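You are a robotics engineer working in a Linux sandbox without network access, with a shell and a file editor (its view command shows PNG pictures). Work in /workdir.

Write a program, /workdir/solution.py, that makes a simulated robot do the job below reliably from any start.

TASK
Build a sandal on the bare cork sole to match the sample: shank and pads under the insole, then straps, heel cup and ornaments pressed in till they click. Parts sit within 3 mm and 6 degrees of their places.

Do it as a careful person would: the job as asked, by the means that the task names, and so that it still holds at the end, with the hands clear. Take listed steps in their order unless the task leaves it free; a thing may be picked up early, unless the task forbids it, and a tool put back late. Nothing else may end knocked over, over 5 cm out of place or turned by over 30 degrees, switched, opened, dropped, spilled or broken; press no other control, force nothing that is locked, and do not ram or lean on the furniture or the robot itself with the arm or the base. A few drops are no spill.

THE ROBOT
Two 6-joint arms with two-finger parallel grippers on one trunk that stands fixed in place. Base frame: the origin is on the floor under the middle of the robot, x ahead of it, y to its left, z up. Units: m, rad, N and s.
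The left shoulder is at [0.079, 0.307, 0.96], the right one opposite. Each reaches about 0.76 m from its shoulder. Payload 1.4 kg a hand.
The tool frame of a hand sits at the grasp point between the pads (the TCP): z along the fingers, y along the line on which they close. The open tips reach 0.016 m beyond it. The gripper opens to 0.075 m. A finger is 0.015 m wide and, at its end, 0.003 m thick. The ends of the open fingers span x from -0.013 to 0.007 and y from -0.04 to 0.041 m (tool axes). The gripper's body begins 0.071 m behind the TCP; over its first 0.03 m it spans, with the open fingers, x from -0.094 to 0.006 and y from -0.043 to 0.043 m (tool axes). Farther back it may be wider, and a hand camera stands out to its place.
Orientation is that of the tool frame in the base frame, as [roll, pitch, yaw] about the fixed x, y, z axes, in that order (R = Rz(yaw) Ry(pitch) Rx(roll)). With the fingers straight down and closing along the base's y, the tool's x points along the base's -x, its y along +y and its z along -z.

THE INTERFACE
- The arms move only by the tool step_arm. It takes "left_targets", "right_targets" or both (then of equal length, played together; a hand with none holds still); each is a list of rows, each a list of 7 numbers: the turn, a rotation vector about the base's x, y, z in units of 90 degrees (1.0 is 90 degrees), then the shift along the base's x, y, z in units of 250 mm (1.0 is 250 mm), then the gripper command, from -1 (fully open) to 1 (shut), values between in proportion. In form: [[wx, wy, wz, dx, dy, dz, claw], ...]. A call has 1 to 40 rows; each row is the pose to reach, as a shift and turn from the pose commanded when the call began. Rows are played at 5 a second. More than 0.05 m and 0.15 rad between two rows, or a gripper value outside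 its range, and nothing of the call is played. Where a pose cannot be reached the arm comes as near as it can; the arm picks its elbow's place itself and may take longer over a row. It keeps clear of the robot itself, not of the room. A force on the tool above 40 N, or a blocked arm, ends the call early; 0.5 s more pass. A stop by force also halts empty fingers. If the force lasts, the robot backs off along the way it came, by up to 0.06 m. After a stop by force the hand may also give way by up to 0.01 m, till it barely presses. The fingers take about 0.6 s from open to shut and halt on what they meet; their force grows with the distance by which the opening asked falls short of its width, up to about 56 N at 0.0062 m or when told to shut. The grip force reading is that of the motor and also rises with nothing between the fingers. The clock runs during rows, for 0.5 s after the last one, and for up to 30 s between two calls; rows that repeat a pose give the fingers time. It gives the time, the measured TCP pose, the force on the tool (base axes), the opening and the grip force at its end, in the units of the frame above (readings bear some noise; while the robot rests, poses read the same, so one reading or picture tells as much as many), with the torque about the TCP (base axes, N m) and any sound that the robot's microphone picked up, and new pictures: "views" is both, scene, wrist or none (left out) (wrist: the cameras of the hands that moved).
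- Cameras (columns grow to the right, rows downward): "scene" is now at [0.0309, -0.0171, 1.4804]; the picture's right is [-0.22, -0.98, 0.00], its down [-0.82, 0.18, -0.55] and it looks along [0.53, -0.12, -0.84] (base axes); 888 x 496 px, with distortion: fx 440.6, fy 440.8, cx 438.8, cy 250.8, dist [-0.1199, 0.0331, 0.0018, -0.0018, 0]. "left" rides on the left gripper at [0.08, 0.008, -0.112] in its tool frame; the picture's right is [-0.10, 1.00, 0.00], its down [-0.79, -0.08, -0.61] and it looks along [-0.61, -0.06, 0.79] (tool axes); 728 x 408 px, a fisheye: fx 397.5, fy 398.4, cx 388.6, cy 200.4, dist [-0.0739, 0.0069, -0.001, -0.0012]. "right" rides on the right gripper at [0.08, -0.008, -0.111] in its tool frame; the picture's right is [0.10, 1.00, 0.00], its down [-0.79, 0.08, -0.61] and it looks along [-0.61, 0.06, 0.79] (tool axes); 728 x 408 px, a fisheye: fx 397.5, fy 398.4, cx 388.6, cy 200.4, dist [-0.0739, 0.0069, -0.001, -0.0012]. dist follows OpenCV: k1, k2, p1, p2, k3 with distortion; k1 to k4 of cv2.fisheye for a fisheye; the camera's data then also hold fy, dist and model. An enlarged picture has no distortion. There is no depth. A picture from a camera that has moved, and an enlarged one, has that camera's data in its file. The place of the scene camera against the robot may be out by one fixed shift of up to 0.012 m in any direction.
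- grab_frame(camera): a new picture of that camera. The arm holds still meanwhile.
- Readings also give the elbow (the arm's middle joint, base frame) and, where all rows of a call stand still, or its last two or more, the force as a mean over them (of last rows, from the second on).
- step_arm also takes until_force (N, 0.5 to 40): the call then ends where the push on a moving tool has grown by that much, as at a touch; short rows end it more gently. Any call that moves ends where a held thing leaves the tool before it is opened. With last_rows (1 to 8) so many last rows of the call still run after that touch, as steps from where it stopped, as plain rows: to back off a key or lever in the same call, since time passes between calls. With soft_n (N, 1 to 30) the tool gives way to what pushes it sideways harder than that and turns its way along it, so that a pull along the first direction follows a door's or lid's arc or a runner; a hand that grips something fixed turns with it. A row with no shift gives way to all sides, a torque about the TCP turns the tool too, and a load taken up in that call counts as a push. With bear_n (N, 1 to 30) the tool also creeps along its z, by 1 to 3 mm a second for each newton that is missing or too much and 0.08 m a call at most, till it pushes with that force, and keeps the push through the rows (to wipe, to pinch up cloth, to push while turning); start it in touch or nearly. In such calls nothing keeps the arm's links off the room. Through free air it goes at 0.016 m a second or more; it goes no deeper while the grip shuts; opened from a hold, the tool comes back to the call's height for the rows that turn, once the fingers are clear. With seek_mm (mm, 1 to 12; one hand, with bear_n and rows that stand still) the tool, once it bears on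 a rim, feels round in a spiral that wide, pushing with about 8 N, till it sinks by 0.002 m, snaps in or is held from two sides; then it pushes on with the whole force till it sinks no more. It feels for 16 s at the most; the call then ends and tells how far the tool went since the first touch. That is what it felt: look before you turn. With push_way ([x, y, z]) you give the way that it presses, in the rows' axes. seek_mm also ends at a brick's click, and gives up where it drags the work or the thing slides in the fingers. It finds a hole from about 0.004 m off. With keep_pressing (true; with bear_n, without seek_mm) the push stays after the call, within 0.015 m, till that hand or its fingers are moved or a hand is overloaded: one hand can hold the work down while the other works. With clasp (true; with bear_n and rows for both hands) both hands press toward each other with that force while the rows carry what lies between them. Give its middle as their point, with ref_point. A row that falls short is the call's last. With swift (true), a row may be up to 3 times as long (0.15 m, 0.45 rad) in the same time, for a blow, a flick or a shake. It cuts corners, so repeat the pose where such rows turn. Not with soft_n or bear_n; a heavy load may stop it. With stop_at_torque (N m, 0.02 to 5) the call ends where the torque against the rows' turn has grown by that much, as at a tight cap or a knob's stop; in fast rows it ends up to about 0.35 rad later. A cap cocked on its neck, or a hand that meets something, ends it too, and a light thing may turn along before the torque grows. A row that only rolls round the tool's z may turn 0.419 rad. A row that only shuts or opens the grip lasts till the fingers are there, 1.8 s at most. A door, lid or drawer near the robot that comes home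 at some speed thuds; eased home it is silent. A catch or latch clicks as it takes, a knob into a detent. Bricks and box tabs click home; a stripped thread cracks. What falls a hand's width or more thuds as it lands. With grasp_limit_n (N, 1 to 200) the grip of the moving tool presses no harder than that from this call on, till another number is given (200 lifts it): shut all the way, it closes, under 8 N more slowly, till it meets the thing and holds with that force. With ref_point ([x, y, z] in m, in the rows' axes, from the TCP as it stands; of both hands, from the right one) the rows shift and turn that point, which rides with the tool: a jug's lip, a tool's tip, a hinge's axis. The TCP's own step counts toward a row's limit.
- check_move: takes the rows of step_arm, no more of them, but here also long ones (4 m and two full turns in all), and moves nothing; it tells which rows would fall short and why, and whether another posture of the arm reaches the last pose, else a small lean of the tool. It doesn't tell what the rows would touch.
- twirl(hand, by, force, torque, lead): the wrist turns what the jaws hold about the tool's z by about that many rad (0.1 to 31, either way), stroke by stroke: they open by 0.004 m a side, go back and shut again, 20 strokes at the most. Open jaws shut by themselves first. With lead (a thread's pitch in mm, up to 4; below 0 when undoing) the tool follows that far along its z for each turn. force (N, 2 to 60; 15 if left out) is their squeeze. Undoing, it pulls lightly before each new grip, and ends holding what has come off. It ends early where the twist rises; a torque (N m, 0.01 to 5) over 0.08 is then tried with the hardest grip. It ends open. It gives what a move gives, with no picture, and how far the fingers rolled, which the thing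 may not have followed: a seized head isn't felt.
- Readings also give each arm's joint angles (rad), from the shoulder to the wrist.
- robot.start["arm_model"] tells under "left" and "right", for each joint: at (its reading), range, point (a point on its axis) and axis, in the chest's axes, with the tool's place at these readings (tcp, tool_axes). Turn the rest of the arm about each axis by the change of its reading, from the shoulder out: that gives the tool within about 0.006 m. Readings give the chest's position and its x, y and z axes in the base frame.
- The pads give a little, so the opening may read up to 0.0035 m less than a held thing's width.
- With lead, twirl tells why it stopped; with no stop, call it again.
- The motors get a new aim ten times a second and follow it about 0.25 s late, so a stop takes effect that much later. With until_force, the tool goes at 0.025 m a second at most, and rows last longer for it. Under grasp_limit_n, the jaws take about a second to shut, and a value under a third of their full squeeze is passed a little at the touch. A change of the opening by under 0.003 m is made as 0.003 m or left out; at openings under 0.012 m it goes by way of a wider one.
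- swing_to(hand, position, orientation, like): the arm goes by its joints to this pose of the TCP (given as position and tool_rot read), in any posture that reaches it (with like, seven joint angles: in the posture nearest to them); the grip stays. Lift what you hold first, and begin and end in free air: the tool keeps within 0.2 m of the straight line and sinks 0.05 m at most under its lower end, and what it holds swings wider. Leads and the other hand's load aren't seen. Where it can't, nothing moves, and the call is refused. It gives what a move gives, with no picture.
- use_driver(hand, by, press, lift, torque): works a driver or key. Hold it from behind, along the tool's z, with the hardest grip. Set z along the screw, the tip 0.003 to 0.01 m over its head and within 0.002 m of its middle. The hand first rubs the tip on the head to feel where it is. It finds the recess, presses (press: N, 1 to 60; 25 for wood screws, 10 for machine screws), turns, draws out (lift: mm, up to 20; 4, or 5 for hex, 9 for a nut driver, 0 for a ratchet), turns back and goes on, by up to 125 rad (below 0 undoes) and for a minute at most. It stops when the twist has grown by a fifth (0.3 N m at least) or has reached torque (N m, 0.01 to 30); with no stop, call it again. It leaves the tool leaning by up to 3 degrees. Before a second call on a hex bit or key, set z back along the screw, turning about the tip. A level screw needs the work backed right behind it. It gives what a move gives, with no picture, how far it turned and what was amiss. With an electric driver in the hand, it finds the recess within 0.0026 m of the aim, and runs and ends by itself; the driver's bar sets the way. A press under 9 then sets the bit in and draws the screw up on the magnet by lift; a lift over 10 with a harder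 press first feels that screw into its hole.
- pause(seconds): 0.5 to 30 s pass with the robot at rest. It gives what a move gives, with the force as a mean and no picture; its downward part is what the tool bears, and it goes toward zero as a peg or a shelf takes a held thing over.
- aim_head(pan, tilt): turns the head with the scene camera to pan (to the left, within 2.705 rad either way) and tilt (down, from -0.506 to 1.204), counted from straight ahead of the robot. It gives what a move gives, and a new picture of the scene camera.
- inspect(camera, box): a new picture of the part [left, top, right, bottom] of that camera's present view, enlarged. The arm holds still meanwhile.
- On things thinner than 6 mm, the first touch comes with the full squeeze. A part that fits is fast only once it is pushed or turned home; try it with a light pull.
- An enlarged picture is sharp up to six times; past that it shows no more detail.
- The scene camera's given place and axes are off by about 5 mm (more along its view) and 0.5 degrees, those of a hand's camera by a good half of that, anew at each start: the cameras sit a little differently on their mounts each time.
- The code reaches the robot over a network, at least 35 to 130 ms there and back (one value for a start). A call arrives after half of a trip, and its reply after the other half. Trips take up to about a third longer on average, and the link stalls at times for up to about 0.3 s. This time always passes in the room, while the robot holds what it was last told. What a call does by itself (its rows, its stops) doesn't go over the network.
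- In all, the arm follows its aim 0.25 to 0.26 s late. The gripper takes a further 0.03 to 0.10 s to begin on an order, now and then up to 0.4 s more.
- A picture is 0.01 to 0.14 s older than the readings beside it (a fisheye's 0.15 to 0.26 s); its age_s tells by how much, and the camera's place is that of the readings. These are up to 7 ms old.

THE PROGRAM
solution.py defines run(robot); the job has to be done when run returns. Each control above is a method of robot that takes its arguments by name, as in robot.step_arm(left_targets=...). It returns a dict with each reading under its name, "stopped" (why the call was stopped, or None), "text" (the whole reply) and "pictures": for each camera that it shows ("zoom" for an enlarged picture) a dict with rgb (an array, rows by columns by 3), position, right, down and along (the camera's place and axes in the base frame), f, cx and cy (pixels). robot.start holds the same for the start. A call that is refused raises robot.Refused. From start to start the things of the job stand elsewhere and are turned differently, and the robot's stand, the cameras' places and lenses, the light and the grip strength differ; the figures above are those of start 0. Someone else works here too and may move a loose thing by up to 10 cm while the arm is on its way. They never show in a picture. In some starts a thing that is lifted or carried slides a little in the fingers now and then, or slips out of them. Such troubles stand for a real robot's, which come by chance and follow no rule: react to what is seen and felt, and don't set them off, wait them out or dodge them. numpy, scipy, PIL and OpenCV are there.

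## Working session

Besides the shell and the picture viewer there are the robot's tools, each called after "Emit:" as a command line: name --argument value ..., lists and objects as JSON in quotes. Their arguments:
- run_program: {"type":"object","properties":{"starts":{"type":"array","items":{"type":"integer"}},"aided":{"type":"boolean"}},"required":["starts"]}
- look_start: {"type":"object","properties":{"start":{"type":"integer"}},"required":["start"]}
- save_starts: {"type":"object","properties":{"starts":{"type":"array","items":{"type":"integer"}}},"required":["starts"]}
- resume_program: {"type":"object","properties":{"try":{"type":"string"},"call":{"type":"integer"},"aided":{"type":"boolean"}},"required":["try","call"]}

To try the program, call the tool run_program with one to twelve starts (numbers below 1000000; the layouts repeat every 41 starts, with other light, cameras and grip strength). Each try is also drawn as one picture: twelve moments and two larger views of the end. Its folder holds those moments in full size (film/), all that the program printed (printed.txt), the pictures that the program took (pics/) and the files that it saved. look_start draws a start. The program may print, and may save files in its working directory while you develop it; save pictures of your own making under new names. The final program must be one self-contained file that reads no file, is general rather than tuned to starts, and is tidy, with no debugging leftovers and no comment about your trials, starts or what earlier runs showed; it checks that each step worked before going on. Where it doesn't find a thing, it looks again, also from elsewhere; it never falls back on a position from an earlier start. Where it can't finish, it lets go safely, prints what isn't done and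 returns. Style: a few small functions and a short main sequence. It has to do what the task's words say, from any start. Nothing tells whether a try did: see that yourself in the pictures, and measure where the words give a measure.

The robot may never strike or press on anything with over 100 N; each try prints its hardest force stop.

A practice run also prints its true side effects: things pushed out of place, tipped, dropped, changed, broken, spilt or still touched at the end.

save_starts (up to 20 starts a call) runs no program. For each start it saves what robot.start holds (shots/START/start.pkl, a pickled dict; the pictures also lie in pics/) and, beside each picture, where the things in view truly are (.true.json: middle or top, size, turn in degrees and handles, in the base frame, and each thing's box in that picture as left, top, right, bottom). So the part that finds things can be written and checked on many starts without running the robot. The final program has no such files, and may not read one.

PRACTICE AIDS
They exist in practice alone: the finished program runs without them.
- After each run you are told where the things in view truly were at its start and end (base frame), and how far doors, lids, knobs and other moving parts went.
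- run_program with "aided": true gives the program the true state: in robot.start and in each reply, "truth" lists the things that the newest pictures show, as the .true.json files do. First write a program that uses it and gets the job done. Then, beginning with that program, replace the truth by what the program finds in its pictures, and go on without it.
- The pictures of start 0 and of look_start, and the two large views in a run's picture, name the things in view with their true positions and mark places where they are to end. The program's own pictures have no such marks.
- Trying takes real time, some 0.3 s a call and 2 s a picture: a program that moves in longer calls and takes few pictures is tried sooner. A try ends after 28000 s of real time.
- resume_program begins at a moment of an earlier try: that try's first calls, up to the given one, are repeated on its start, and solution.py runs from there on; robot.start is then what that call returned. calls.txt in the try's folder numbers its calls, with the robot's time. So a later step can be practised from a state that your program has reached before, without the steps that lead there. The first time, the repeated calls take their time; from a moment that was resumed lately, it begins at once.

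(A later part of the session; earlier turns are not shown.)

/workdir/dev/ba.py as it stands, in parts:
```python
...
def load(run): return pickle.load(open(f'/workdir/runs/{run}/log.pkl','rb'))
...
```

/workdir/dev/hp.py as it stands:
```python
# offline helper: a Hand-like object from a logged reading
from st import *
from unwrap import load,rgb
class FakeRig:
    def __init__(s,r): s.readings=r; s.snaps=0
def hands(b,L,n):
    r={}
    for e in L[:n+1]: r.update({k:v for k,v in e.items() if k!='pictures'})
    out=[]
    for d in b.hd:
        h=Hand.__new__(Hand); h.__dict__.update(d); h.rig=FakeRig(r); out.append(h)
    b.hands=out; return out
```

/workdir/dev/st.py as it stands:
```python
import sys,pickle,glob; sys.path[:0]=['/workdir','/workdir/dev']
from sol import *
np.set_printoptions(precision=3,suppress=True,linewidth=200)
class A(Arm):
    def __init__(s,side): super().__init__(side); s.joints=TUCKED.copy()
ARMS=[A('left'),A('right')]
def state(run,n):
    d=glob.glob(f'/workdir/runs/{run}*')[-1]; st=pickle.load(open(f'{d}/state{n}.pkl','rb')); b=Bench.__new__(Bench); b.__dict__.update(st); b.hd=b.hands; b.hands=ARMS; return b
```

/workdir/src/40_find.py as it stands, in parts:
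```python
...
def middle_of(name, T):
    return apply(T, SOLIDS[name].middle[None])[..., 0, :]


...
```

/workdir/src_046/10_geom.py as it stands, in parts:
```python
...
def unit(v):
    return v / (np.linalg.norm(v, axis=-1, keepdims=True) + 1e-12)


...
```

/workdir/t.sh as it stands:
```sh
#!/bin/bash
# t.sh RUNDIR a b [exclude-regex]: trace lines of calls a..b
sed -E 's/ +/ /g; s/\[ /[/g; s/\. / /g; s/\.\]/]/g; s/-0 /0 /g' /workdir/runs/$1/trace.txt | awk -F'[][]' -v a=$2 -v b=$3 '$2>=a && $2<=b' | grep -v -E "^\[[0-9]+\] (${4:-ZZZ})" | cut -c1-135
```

```bash
cd /workdir && ./t.sh 054_start9 0 99 | head -16; cat > dev/t_rng.py <<'F'
from hp import *
np.set_printoptions(precision=1,suppress=True)
import collections
R=collections.defaultdict(list)
for run in ['051_start5']+[f'052_start{s}' for s in (0,1,4,6,7,8,9,10)]:
    F,L=load(run); prev={}
    for n,what,p,T1,T,tool,w in F:
        if what.startswith('hold '):
            name=what[5:]
            if name in prev and prev[name][0]>=n-8:
                m=middle_of(name,T1); d=(m-middle_of(name,T))*1e3; ray=unit(m-p.T[:3,3])
                R[name].append((d@ray,*(d@tool[:3,:3])))
            prev.pop(name,None)
        elif what in SEATS: prev[what]=(n,)
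for k,v in R.items(): v=np.array(v); print(k,len(v),'ray,x,y,z',np.median(v,0),'sd',v.std(0))
F
cd dev; python3 t_rng.py
```

```text
[2] insole l q 0.89 n 482 [-7.1 -0.1 4 0 0.2 0 ]
[4] insole l q 0.85 n 490 [1.2 -0.3 -3.6 0.3 0.6 -0.1]
[7] insole l q 0.94 n 453 [0.7 2.3 -1.8 0.3 0.1 0.1]
[13] insole l q 0.84 n 490 [-1.1 -1.6 1.9 -0.3 0.2 0.1]
[15] insole l q 0.87 n 481 [-1.1 -1.2 3.9 -0.2 0 -0.1]
[17] insole l q 0.83 n 491 [0.8 -0.1 -3.5 0.2 0.2 0 ]
[20] insole l q 0.93 n 450 [1.4 1.4 -2.5 0.2 0.1 -0.1]
[25] insole l q 0.85 n 474 [-1 0.4 1.8 -0.2 -0.3 0.4]
[27] insole l q 0.85 n 484 [-1.4 -1.5 4 -0.2 0.1 -0.1]
[29] insole l q 0.83 n 490 [0.7 0.6 -3.2 0.2 0.3 0 ]
[32] insole l q 0.94 n 452 [0.6 1.8 -2.4 0.2 0.1 0.1]
[37] insole l q 0.04 n 444 [-15.5 6.2 -0.1 0 0 0.9]
shank 10 ray,x,y,z [ 0.7 -0.5 -0.   0.7] sd [0.6 0.6 0.  0.5]
heel pad 9 ray,x,y,z [ 3.2 -1.8 -0.3  2.6] sd [1.5 1.  0.2 1.2]
forefoot pad 14 ray,x,y,z [ 3.7 -2.  -0.1  3.2] sd [0.5 0.5 0.2 0.4]
insole 13 ray,x,y,z [ 0.7 -0.7  0.2  0.3] sd [4.1 2.7 0.9 5.1]
toe strap 21 ray,x,y,z [ 1.6 -1.3  0.2  0.5] sd [1.7 1.4 1.2 1.4]
wide strap 9 ray,x,y,z [ 0.2 -0.2 -0.1  0.2] sd [0.6 0.6 0.3 0.5]
instep strap 14 ray,x,y,z [ 0.3 -0.8 -0.   0.4] sd [1.7 1.5 0.2 1.3]
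heel cup 11 ray,x,y,z [-0.1 -0.3  0.  -0.4] sd [0.4 0.5 0.2 0.3]
small stud 4 ray,x,y,z [-0.1 -1.1 -0.2 -0.5] sd [1.1 0.7 0.2 0.9]
buckle 3 ray,x,y,z [ 0.1 -0.3 -0.  -0. ] sd [1.4 7.4 0.9 1.8]
large stud 3 ray,x,y,z [ 0.  -0.5 -0.2 -0.1] sd [0.1 0.1 0.1 0.1]
```

```bash
cd /workdir; X="carrier|sample|stand|sign|heel|wide|instep|buckle|toe|sole|hold"; ./t.sh 052_start4 560 660 "$X|large" | head -36; echo; ./t.sh 052_start6 0 999 "$X|aim|landed" | grep -A12 "gripped small" | head -14
```

```text
[561] gripped heel cup 61.0 62.45175094236151 26.5
[565] aim [-1.5 1.7 -13.3 -0.4 0.3 0.1] miss 4.4 tilt 1.2 TRUE [1.9 -2.2 13.4] yaw 0.0 tilt 1
[567] aim [-3.2 2.2 -5.2 0.1 0.9 0 ] miss 2.0 tilt 0.5 TRUE [2.9 -2.2 5.4] yaw 0.0 tilt 1
[569] aim [-3.7 0 -5.5 -0.5 1 0.1] miss 1.4 tilt 0.5 TRUE [3.9 -0.2 5.4] yaw -1.0 tilt 1
[571] aim [-1.9 0.7 -4.9 -0.2 0.7 0 ] miss 0.4 tilt 0.5 TRUE [1.9 -0.2 4.4] yaw 0.0 tilt 1
[572] landed [-1 0.6 -0.2 0.5 0 0.1]
[574] down [-0.5 -0.3 -2.3 0.1 -0.2 0.1] TRUE [-0.1 -0.2 -2.6] yaw 0.0 tilt 0
[576] pressed 12 [-1.6 -1.3 0.6 0.1 0 -0.1] [1.0, 0.2, 13.7] 0 TRUE [-0.1 -0.2 0.9] yaw 0.0 tilt 0
[577] pressed 19 [-1.6 0.4 -0.8 0.1 0.1 0.1] [0.4, 0.0, 18.4] 0 TRUE [-0.1 -0.2 0.9] yaw 0.0 tilt 0
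[578] pressed 24 [-3.1 -0.3 -2.7 0.1 0.3 0 ] [1.2, -0.1, 22.4] 1 TRUE [-0.1 0.8 -0.1] yaw 0.0 tilt 0
[582] BUILT heel cup TRUE [-0.1 0.8 -0.1] yaw 0.0 tilt 0
[582] CHECKPOINT heel cup t 1142.0 wall 1052
[584] small stud l q 0.96 n 352 [0.6 0 -1.4 -0.1 -0.1 0.1]
[586] small stud l q 0.91 n 362 [-2.1 1.3 2.9 -0.3 -0.2 0.1]
[587] at grasp [0.3 0.9 1.7 -0.6 0.1 -0.8]
[588] at grasp [1.2 -1.1 1.6 -7.2 -6.6 -1.8]
[589] at grasp [0.1 -0.1 1.2 -4.3 -1.5 3.2]
[591] gripped small stud 13.1 14.00000013051193 27.1
[598] touch [-7.1 2.5 0 0.9 0.9 0 ] stretch [3.7 0.5 -5.8] TRUE [-10.9 3.2 -1.2] yaw -51.0 tilt 2
[600] aim [0.8 2 -7 -0.2 0.4 0.5] miss 2.8 tilt 1.0 TRUE [1.1 -0.8 6.8] yaw -51.0 tilt 1
[602] aim [-1.3 1 -7.7 -0.4 1.6 0.1] miss 0.8 tilt 1.3 TRUE [3.1 -0.8 7.8] yaw -51.0 tilt 1
[604] aim [-2.8 1.6 -8 -0.3 2.2 0.4] miss 0.6 tilt 1.5 TRUE [5.1 -1.8 7.8] yaw -51.0 tilt 0
[606] aim [-3 -1.5 -3.5 0.4 0 -0.5] miss 3.0 tilt 1.3 TRUE [5.1 2.2 2.8] yaw -50.0 tilt 2
[608] aim [-1 0.5 -2.6 1.1 -0.7 -0.2] miss 0.3 tilt 1.3 TRUE [3.1 0.2 2.8] yaw -51.0 tilt 3
[609] landed [0.7 -0.6 0.2 -1 0.8 0.2]
[611] down [1.1 -0.7 -0.8 -1 0.4 0.2] TRUE [3.1 0.2 -0.2] yaw -51.0 tilt 5
[614] aim [0.1 -1.7 -2.2 0.9 -0.8 -0.4] miss 2.2 tilt 1.6 TRUE [2.1 2.2 2.8] yaw -51.0 tilt 6
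[616] aim [0.8 -0.1 -2.1 1.3 -1.1 0 ] miss 1.5 tilt 1.6 TRUE [1.1 1.2 2.8] yaw -51.0 tilt 5
[618] aim [-0.1 0.7 -2.3 1.6 -0.8 -0.1] miss 0.6 tilt 1.6 TRUE [2.1 0.2 2.8] yaw -51.0 tilt 5
[619] landed [0.9 -1.3 -0.6 -1.6 0.8 0.2]
[621] down [1 -0.9 -0.6 -1.1 0.5 0.1] TRUE [3.1 0.2 -0.2] yaw -51.0 tilt 6
[624] aim [0.1 -0.6 -0.2 1.1 -0.5 0 ] miss 0.6 tilt 1.3 TRUE [2.1 0.2 0.8] yaw -51.0 tilt 6
[626] aim [-4.9 1.7 -6 0.6 1.2 0.1] miss 3.3 tilt 0.2 TRUE [7.1 -1.8 5.8] yaw -51.0 tilt 6
[628] aim [-0.6 1.1 -5.4 0.4 0 -0.2] miss 0.9 tilt 0.4 TRUE [3.1 -1.8 5.8] yaw -51.0 tilt 6
[630] aim [-1.5 0.2 -6.1 -1.4 -0.3 -0.1] miss 1.0 tilt 1.6 TRUE [4.1 -0.8 5.8] yaw -51.0 tilt 6
[632] aim [-2.2 1.5 -6.1 -1 0.1 -1.3] miss 0.7 tilt 1.7 TRUE [4.1 -1.8 5.8] yaw -50.0 tilt 6

[418] gripped small stud 12.7 14.00000013051193 26.9
[425] touch [-30.6 -0.6 0 -0.7 2.1 -1.6] stretch [11.9 1.4 -21 ] TRUE [-21.2 3.2 -3.2] yaw -42.0 tilt 3
[432] down [0.9 -0.3 0.4 0 -0.7 0 ] TRUE [15.8 4.2 -2.2] yaw -40.0 tilt 1
[438] down [0.9 -0.4 0.4 0.2 -0.9 0.3] TRUE [14.8 4.2 -2.2] yaw -40.0 tilt 1
[446] down [1.1 -2 0.7 0 -1 -0.3] TRUE [15.8 2.2 -2.2] yaw -40.0 tilt 2
[456] down [1.1 0.6 0.6 0.5 -1.2 -0.1] TRUE [15.8 5.2 -2.2] yaw -40.0 tilt 2
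[462] touch [12.2 3 0 0.2 0.2 0 ] stretch [7.1 0.8 -12.5] TRUE [9.8 4.2 -1.2] yaw -40.0 tilt 3
[471] down [1 0.5 -0.1 -0.1 -0.1 0.3] TRUE [3.8 2.2 -0.2] yaw -40.0 tilt 2
[477] down [1.4 0.3 -0.1 -0.1 0.1 0.2] TRUE [4.8 2.2 -0.2] yaw -40.0 tilt 2
[489] down [-0.5 -0.5 0 -0.4 0.1 -0.2] TRUE [2.8 1.2 -0.2] yaw -40.0 tilt 2
[497] down [0.6 -1.2 -0.1 -0.4 -0.5 -0.2] TRUE [3.8 0.2 -0.2] yaw -40.0 tilt 2
[503] touch [2.2 1.6 0 0.4 0.5 0 ] stretch [5.4 0.6 -9.6] TRUE [-3.2 2.2 -0.2] yaw -40.0 tilt 3
[512] down [-1.9 -0.4 -4.1 0 0.9 0.5] TRUE [0.1 0.2 -4.2] yaw -39.0 tilt 3
```

```bash
cd /workdir && wc -l src/* && cat src/10_geom.py src/20_models.py
```

```text
   219 src/10_geom.py
   191 src/20_models.py
   188 src/30_vision.py
   207 src/40_find.py
   187 src/50_arm.py
   295 src/60_plan.py
   236 src/70_bench.py
    93 src/80_work.py
   244 src/85_fit.py
    79 src/90_main.py
  1939 total
import contextlib
import copy
import functools
import itertools

import cv2
import numpy as np
from scipy import ndimage, sparse
from scipy.interpolate import CubicSpline
from scipy.optimize import least_squares
from scipy.spatial.transform import Rotation

MM = 0.001
UP = np.array([0.0, 0.0, 1.0])


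# ---------------------------------------------------------------- geometry

def turn(axis, angle):
    """Rotation matrices about axis 0, 1 or 2."""
    angle = np.asarray(angle, float)
    i, j = (axis + 1) % 3, (axis + 2) % 3
    R = np.zeros(angle.shape + (3, 3))
    R[..., axis, axis] = 1
    R[..., i, i] = R[..., j, j] = np.cos(angle)
    R[..., j, i] = np.sin(angle)
    R[..., i, j] = -np.sin(angle)
    return R


def pose(R=np.eye(3), p=(0, 0, 0)):
    R, p = np.asarray(R, float), np.asarray(p, float)
    T = np.zeros(np.broadcast_shapes(R.shape[:-2], p.shape[:-1]) + (4, 4))
    T[..., :3, :3], T[..., :3, 3], T[..., 3, 3] = R, p, 1
    return T


def shift(*p):
    return pose(p=np.ravel(p))


def backed(tool, by):
    return tool @ shift(0, 0, -by)


def raised(T, by):
    return shift(0, 0, by) @ T


def inv(T):
    Rt = T[..., :3, :3].swapaxes(-1, -2)
    return pose(Rt, -(Rt @ T[..., :3, 3:])[..., 0])


def apply(T, points):
    return points @ T[..., :3, :3].swapaxes(-1, -2) + T[..., None, :3, 3]


def unit(v):
    return v / (np.linalg.norm(v, axis=-1, keepdims=True) + 1e-12)


def few(points):
    return points[::max(1, len(points) // 150)]


def rotvec(R):
    return Rotation.from_matrix(R[..., :3, :3]).as_rotvec()


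def gap(A, B):
    """Shift and turn (6 numbers, in the parent's axes) that take pose B to pose A."""
    return np.r_[A[:3, 3] - B[:3, 3], rotvec(A[:3, :3] @ B[:3, :3].T)]


def nudged(T, d):
    return pose(Rotation.from_rotvec(d[3:]).as_matrix() @ T[:3, :3], T[:3, 3] + d[:3])


# ---------------------------------------------------------------- solids

(TABLE, LEATHER, CORK, PIT, BLACK, BEIGE, WOOD, GOLD, SILVER, STEEL, BLUE, GREEN, FINGER, SHADE, CARD, THREAD,
 MIRROR) = range(17)
TONES = np.array([
    (0, 0, 0), (-0.26, 0.52, 0.21), (-0.12, 0.29, 0.21), (-0.2, 0.29, 0.2), (-0.47, 0.1, 0.02), (0.04, 0.08, 0.08),
    (-0.15, 0.24, 0.2), (-0.16, 0.28, 0.65), (-0.02, -0.05, -0.1), (-0.08, -0.07, -0.14), (-0.11, -0.84, -0.5),
    (-0.14, -0.58, 0.54), (-0.36, -0.04, -0.13), (-0.41, 0.52, 0.29), (0.11, -0.035, -0.07), (0.05, 0.03, 0),
    (-0.03, 0, 0)], np.float32)


def area_vector(loop):
    return np.cross(loop, np.roll(loop, -1, axis=0)).sum(0) / 2


def loft(rings, material, caps=True):
    """Faces of the solid that runs through these rings of points (mm)."""
    rings = np.asarray(rings, float)
    sides = np.stack([rings[:-1], np.roll(rings[:-1], -1, 1), np.roll(rings[1:], -1, 1), rings[1:]], 2)
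    loops = list(sides.reshape(-1, 4, 3)) + [rings[0][::-1], rings[-1]]
    way = 1 if sum(area_vector(loop) @ loop.mean(0) for loop in loops) > 0 else -1
    return [(material, [loop[::way]]) for loop in (loops if caps else loops[:-2])]


def level(outline, z):
    return np.c_[outline, np.full(len(outline), z)]


def prism(outline, low, high, material, caps=True):
    return loft([level(outline, low), level(outline, high)], material, caps)


def pit(outline, low, high, material):
    """Walls of a hollow."""
    return [(material, [loop[::-1]]) for _, (loop,) in prism(outline, low, high, material, caps=False)]


def flat(outline, z, material, holes=()):
    loop = level(outline, z)
    return [(material, [loop[::1 if area_vector(loop)[2] > 0 else -1]] + [level(h, z) for h in holes])]


def oblong(w, h, x=0, y=0, r=0, steps=4):
    corners = np.array([[1, 1], [-1, 1], [-1, -1], [1, -1]]) * [w / 2 - r, h / 2 - r] + [x, y]
    if not r:
        return corners
    a = (np.arange(4)[:, None] + np.linspace(0, 1, steps + 1)) * np.pi / 2
    return (corners[:, None] + r * np.stack([np.cos(a), np.sin(a)], -1)).reshape(-1, 2)


def circle(r, x=0, y=0, n=24):
    a = np.arange(n) * 2 * np.pi / n
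    return np.c_[x + r * np.cos(a), y + r * np.sin(a)]


def lathe(profile, material, n=24, x=0):
    return loft([level(circle(r, x, 0, n), z) for r, z in profile], material)


def curve(points, count):
    """A smooth line through the points."""
    run = np.r_[0, np.cumsum(np.linalg.norm(np.diff(points, axis=0), axis=1))]
    return CubicSpline(run, points)(np.interp(np.linspace(0, len(run) - 1, count), np.arange(len(run)), run))


def moved(faces, T):
    return [(m, [loop @ T[:3, :3].T + T[:3, 3] / MM for loop in loops]) for m, loops in faces]


def loop_normals(loop):
    return unit(np.roll(loop, -1, 0) - np.roll(loop, 1, 0))[:, ::-1] * [1, -1]


def normals_of(line):
    d = unit(np.gradient(line[:, :2], axis=0))
    return np.c_[d[:, 1], -d[:, 0]]


class Solid:
    """Flat faces with their colours, and the edges where they meet."""

    def __init__(self, faces):
        self.faces = faces
        self.material = np.array([m for m, _ in faces])
        self.normal = unit(np.array([area_vector(loops[0]) for _, loops in faces]))
        self.anchor = np.array([loops[0].mean(0) for _, loops in faces]) * MM
        loops = [(f, loop) for f, (_, ls) in enumerate(faces) for loop in ls]
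        ends = np.concatenate([np.stack([loop, np.roll(loop, -1, 0)], 1) for _, loop in loops])
        owner = np.concatenate([np.full(len(loop), f) for f, loop in loops])
        ids = np.unique(ends.reshape(-1, 3).round(4) + 0.0, axis=0, return_inverse=True)[1].reshape(-1, 2)
        _, self.first, edge = np.unique(np.sort(ids, 1), axis=0, return_index=True, return_inverse=True)
        self.ends = ends[self.first] * MM
        self.sides = np.stack([owner[self.first]] * 2, 1)
        self.sides[edge.ravel(), 1] = owner
        self.rims = sparse.csr_matrix((np.ones(len(owner), np.float32), (owner, edge.ravel())))
        a, b = self.sides.T
        self.sharp = (a == b) | (self.material[a] != self.material[b]) | ((self.normal[a] * self.normal[b]).sum(1) < 0.8)
        self.points = np.unique(self.ends.reshape(-1, 3), axis=0)
        self.low, self.high = self.points.min(0), self.points.max(0)
        self.middle = (self.low + self.high) / 2
        self.radius = np.linalg.norm(self.points - self.middle, axis=1).max()

    def skin(self):
        """Points on the surface, about a millimetre apart, and their materials."""
        points, materials = [], []
        for (material, loops), n in zip(self.faces, self.normal):
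            u = unit(loops[0][1] - loops[0][0])
            axes = np.stack([u, np.cross(n, u)])
            plane = [(loop - loops[0][0]) @ axes.T for loop in loops]
            low, size = plane[0].min(0), np.ptp(plane[0], axis=0) + 1e-6
            cells = np.ceil(size).astype(int)
            mask = cv2.fillPoly(np.zeros(cells[::-1] + 1, np.uint8),
                                [np.rint((p - low) / size * cells).astype(np.int32) for p in plane], 1)
            points.append((np.argwhere(mask)[:, ::-1] * size / cells + low) @ axes + loops[0][0])
            materials.append(np.full(len(points[-1]), material))
        points = np.concatenate(points)
        keep = np.unique(np.rint(points / 0.9).astype(int) @ [1, 1000, 1000000], return_index=True)[1]
        return points[keep] * MM, np.concatenate(materials)[keep]

    def hit(self, T, rays):
        """Depth and face met by each ray (x, y at depth 1) of a camera in whose frame this lies at T."""
        depth, face = np.full(len(rays), np.inf), np.full(len(rays), -1)
        ends = apply(T, self.ends)
        if ends[..., 2].max() < 0.02:
            return depth, face
        ends = (ends[..., :2] / np.maximum(ends[..., 2:], 0.005)).astype(np.float32)
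        near = np.flatnonzero(((rays >= ends.min((0, 1))) & (rays <= ends.max((0, 1)))).all(1))
        (x0, y0), (x1, y1) = ends.transpose(1, 2, 0)[..., None]
        x, y = rays[near].T.astype(np.float32)
        crossed = ((y0 > y) != (y1 > y)) & (((x1 - x0) * (y - y0) > (y1 - y0) * (x - x0)) == (y1 > y0))
        normal = self.normal @ T[:3, :3].T
        offset = (normal * apply(T, self.anchor)).sum(1)
        front = np.flatnonzero(offset < 0)
        f, r = np.nonzero((self.rims[front] @ crossed.astype(np.float32)).astype(np.int8) & 1)
        f, r = front[f], near[r]
        z = np.abs(offset[f] / ((normal[f, :2] * rays[r]).sum(1) + normal[f, 2] + 1e-12))
        order = np.argsort(-z)
        depth[r[order]], face[r[order]] = z[order], f[order]
        return depth, face


# ---------------------------------------------------------------- the things, measured in mm

TOP, FLOOR, TAB, STUD_PIN, BUCKLE_PIN = 34.0, 31.1, 9.5, 5.6, 3.9
OUTLINE = curve(np.array([
    (-0.7, -127.8), (-17.9, -122.3), (-26.6, -115.2), (-33.3, -104.1), (-37.2, -87.1), (-39.5, -59.7),
    (-41.7, -30.8), (-45.9, -1.4), (-48.9, 26.0), (-48.6, 48.6), (-44.4, 71.7), (-37.4, 91.2), (-27.2, 107.4),
    (-15.2, 119.1), (-3.3, 125.3), (8.7, 127.0), (18.4, 125.1), (28.0, 118.5), (37.1, 106.7), (44.6, 89.0),
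    (48.3, 68.9), (49.0, 44.9), (45.8, 20.4), (40.3, -9.2), (37.3, -34.7), (37.0, -63.7), (35.6, -88.6),
    (31.9, -104.3), (25.2, -115.3), (16.5, -122.4), (-0.7, -127.8)]), 91)[:-1]
SLOTS = {"heel cup": (-0.78, -82.0, 32.23, 10), "instep strap": (-2.0, -22.5, 34.94, 20),
         "wide strap": (-1.6, 29.7, 41.95, 28), "toe strap": (2.39, 73.8, 39.95, 12)}
POCKETS = {"shank": (oblong(14, 90), -1.62, -17.57, 6), "heel pad": (circle(17.85, n=32), -0.61, -90.86, 9),
           "forefoot pad": (oblong(52, 30, r=12), 0.38, 53.74, 9)}
ARCHES = {
    "toe strap": [(40.0, 9.5), (38.9, 16.3), (35.6, 22.1), (29.9, 27.0), (21.6, 30.7), (11.6, 33.1), (0, 34.0)],
    "wide strap": [(42.0, 9.5), (40.8, 23.1), (37.6, 33.5), (32.2, 41.7), (24.2, 47.5), (13.7, 50.6), (0, 51.8)],
    "instep strap": [(35.0, 9.5), (34.3, 29.3), (32.0, 46.4), (28.1, 59.8), (25.6, 64.7), (22.5, 68.6),
                     (18.7, 71.2), (14.2, 72.9), (0, 74.0)]}
STITCHES = {"toe strap": (24, 4.44), "wide strap": (31, 4.37), "instep strap": (37, 4.22)}
CUP_MIDDLE = 24
CUP_WALL = [(32.7, 46.9, 27.7), (31.9, 37.1, 37.0), (30.5, 27.8, 43.7), (28.0, 19.4, 48.6), (23.3, 11.6, 52.6),
            (16.2, 5.1, 55.4), (7.4, 1.3, 56.9), (0, -0.1, 57.3)]


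def mirrored(half):
    half = np.array(half, float)
    other = half[-2::-1].copy()
    other[:, 0] *= -1
    return np.r_[half, other]


def inset(by, from_slots):
    """The sole's outline drawn in by so much, with a notch where a slot comes near."""
    line = OUTLINE + by * loop_normals(OUTLINE)
    for x, y, half, width in SLOTS.values():
        ends = y + np.array([-1, 1]) * (width / 2 + 3 + from_slots)
        for side, end in itertools.product((-1, 1), ends):
            after = np.roll(line, -1, 0)
            i = np.flatnonzero(((line[:, 1] > end) != (after[:, 1] > end)) & (line[:, 0] * side > 0))[0]
            cuts = [line[i] + (after[i] - line[i]) * (end + d - line[i, 1]) / (after[i, 1] - line[i, 1])
                    for d in (0.01 * side, -0.01 * side)]
            if abs(cuts[0][0] - x) > half - 2 - from_slots:
                line = np.insert(line, i + 1, cuts, axis=0)
        beside = (line[:, 1] > ends[0]) & (line[:, 1] < ends[1])
        line[beside, 0] = x + np.clip(line[beside, 0] - x, 2 + from_slots - half, half - 2 - from_slots)
    return line


def sole_faces():
    slots = [oblong(10.8, 3.8, -0.75, -122.4)]
    slots += [oblong(3.8, width + 0.8, x + side * half, y) for x, y, half, width in SLOTS.values() for side in (-1, 1)]
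    pockets = [(shape * (1 + 1.15 / np.ptp(shape, axis=0)) + [x, y], FLOOR - depth)
               for shape, x, y, depth in POCKETS.values()]
    recess = inset(8.6, 0)
    faces = prism(OUTLINE, 0, 5.1, BLACK, False) + prism(OUTLINE, 5.1, 31, CORK, False)
    faces += prism(OUTLINE, 31, TOP, LEATHER, False) + flat(OUTLINE, TOP, LEATHER, [recess] + slots)
    faces += pit(recess, FLOOR, TOP, SHADE) + flat(recess, FLOOR, CORK, [shape for shape, _ in pockets])
    for slot in slots:
        faces += pit(slot, 24, TOP, SHADE) + flat(slot, 24, SHADE)
    for shape, low in pockets:
        faces += pit(shape, low, FLOOR, PIT) + flat(shape, low, PIT)
    return faces


def pad_faces(name, material):
    shape, _, _, depth = POCKETS[name]
    return loft([level(shape - by * loop_normals(shape), z) for by, z in ((0.9, 0), (0, 0.9), (0, depth - 0.9), (0.9, depth))], material)


def tab_faces(width, x, y=0.0, angle=0.0):
    rings = [level(oblong(1.2, width - 2.8), 0), level(oblong(3, width), 2), level(oblong(3, width), TAB - 0.001)]
    return moved(loft(rings, LEATHER), pose(turn(2, angle), [x * MM, y * MM, 0]))


def arch_of(name):
    line = curve(mirrored(ARCHES[name]), 2 * len(mirrored(ARCHES[name])) - 1)
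    normals = normals_of(line)
    normals[[0, -1]] = (1, 0), (-1, 0)
    return line, normals


def strap_faces(name):
    width, (line, normals) = SLOTS[name][3], arch_of(name)
    rings = [[(x + i * nx * 1.48, j * (width / 2 + 2.95), z + i * nz * 1.48) for i, j in oblong(2, 2)]
             for (x, z), (nx, nz) in zip(line, normals)]
    return loft(rings, LEATHER) + tab_faces(width, line[0, 0]) + tab_faces(width, -line[0, 0])


def stitch_faces(name):
    (count, pitch), line = STITCHES[name], curve(mirrored(ARCHES[name]), 400)
    line += 1.55 * normals_of(line)
    run = np.r_[0, np.cumsum(np.linalg.norm(np.diff(line, axis=0), axis=1))]
    along, across = oblong(2.5, 0.9).T
    at = run[-1] / 2 + pitch * (np.arange(count)[:, None] - (count - 1) / 2) + along
    return [(THREAD, [np.c_[x, side * (SLOTS[name][3] / 2 + 0.8) - across, z]])
            for x, z in zip(*(np.interp(at, run, v) for v in line.T)) for side in (-1, 1)]


def cup_faces():
    wall = curve(mirrored(CUP_WALL), 29)
    rings = [[(*(point[:2] + i * normal * 1.37), z) for i, z in ((1, TAB), (-1, TAB), (-1, point[2]), (1, point[2]))]
             for point, normal in zip(wall, normals_of(wall))]
    return loft(rings, LEATHER) + tab_faces(10, 32.23, 40.5) + tab_faces(10, -32.23, 40.5) + tab_faces(10, 0, 0, np.pi / 2)


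def stud_faces(radius, dome, pin, material, wall):
    cap = [(dome * np.cos(a), 10.66 + 4 * np.sin(a)) for a in np.radians([0, 25, 50, 72])]
    body = lathe([(radius, STUD_PIN), (radius, 10.65)] + cap, material)
    return ([(wall, loops) for _, loops in body[:24]] + body[24:]
            + lathe([(pin - 1.05, 0), (pin, 1.7), (pin, STUD_PIN - 0.001)], material, 12))


def buckle_faces():
    half = mirrored([(25.4, 0), (24.5, 5.4), (21.6, 8.55), (16.0, 11.0), (9.6, 12.0), (0, 10.85)])
    line, section = curve(np.r_[half, -half[1:]], 41)[:-1], mirrored([(2.26, 0), (2.43, 0.75), (2.1, 2.2), (1.2, 3.2), (0, 3.5)])
    plan = line[:, None] + section[:, :1] * loop_normals(line)[:, None]
    rings = np.dstack([plan, 3.8 + section[:, 1] - 4.1 * (plan[..., 0] / 25) ** 2])
    faces = loft(np.r_[rings, rings[:1]], GOLD, False) + prism(oblong(21.65, 10.8), BUCKLE_PIN, 6.3, GOLD)
    faces += prism(oblong(6.9, 18), BUCKLE_PIN + 0.1, 6.55, GOLD)
    faces += sum((flat(oblong(20, 2.4, 0, y, 1.1, 2), 6.6, STEEL) for y in (-3.73, 0, 3.73)), [])
    return faces + sum((lathe([(0.1, 0), (1.35, 1.3), (0.85, 1.35), (0.85, BUCKLE_PIN - 0.01)], STEEL, 8, x) for x in (-7, 7)), [])


def stand_faces():
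    posts = prism(circle(6, 0, 7, 12), 6.01, 18, WOOD) + prism(circle(5, 0, 45, 12), 6.01, 18, WOOD)
    return prism(oblong(50, 150), 0, 6, WOOD) + prism(oblong(18, 64, 0, -38), 6.01, 18, WOOD) + posts


def sign_faces():
    card = np.array([(-19.5, -45, 2), (-1.1, -45, 48), (-1.1, 45, 48), (-19.5, 45, 2)])
    return loft([[(-20, y, 0), (20, y, 0), (0, y, 50)] for y in (-48, 48)], WOOD) + [(CARD, [card])]


def seat(x, y, z):
    return shift(x * MM, y * MM, z * MM)


def on_strap(name, pin):
    return SEATS[name] @ seat(0, 0, ARCHES[name][-1][1] + 1.5 - pin)


SEATS = {name: seat(x, y, FLOOR - depth) for name, (_, x, y, depth) in POCKETS.items()}
SEATS["insole"] = seat(0, 0, FLOOR)
SEATS.update({name: seat(*SLOTS[name][:2], TOP - TAB) for name in ARCHES})
SEATS["heel cup"] = seat(-0.77, -122.4, TOP - TAB)
CARRIERS = {"small stud": "toe strap", "buckle": "wide strap", "large stud": "instep strap"}
INLAYS, UPPERS = (*POCKETS, "insole"), (*ARCHES, "heel cup")
PINS = {"small stud": STUD_PIN, "buckle": BUCKLE_PIN, "large stud": STUD_PIN}
SEATS.update({name: on_strap(strap, PINS[name]) for name, strap in CARRIERS.items()})

FACES = {"shank": prism(POCKETS["shank"][0], 0, 6, STEEL), "heel pad": pad_faces("heel pad", BLUE),
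         "forefoot pad": pad_faces("forefoot pad", GREEN)}
FACES.update({name: strap_faces(name) for name in ARCHES})
FACES.update({
    "sole": sole_faces(), "insole": prism(inset(9.6, 1), 0, 4, BEIGE), "heel cup": cup_faces(),
    "small stud": stud_faces(7, 5.1, 2.1, GOLD, GOLD), "large stud": stud_faces(11, 8, 3, SILVER, MIRROR), "buckle": buckle_faces(),
    "stand": stand_faces(), "block": prism(oblong(50, 30), 0, 12, WOOD), "rest": prism(oblong(30, 220), 0, 14, WOOD),
    "sign": sign_faces()})


@functools.lru_cache(maxsize=20)
def sandal(parts):
    """The sole with these parts in their places."""
    shown = [name for name in parts if name not in POCKETS or "insole" not in parts]
    return Solid(FACES["sole"] + [face for name in shown for face in moved(FACES[name], SEATS[name])])


FACES["sample"] = [(m, [loop[::-1] * [-1, 1, 1] for loop in loops]) for m, loops in sandal(tuple(SEATS)).faces]
SOLIDS = {name: Solid(faces) for name, faces in FACES.items()}
CLOSE_UP = {**SOLIDS, **{name: Solid(FACES[name] + stitch_faces(name)) for name in ARCHES}}

FINGER_RINGS = [(16, 4.2, -3.8, 0.1, 1.8), (15.5, 6, -5.4, 0.1, 2.7), (2, 6, -17.7, 0.1, 5.2), (-11.4, 6.1, -29.9, 0.9, 7.6),
                (-24.3, 6.2, -41, 1.6, 12.9), (-47.6, 6.3, -63, 3, 22.6), (-62, 6.4, -90, 3.6, 25)]


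def tips(opening):
    """Corners of the pads' ends in the tool frame; they reach a little beyond what shows of the fingers."""
    return np.array([(x, y * (opening / 2 + 3), 17.2) for x in (-7.7, 7.7) for y in (-1, 1)]) * MM


@functools.lru_cache(maxsize=40)
def fingers(opening):
    """Both fingers and the gripper's body in the tool frame, at this opening in mm."""
    faces = prism(oblong(100, 86, -44), -90, -63, FINGER)
    for side in (-1, 1):
        faces += loft([[(x, side * (opening / 2 + y), z)
                        for x, y in ((front, inner), (front, outer), (back, min(outer, inner + 3)), (back, inner))]
                       for z, front, back, inner, outer in FINGER_RINGS], FINGER)
    return Solid(faces)
```

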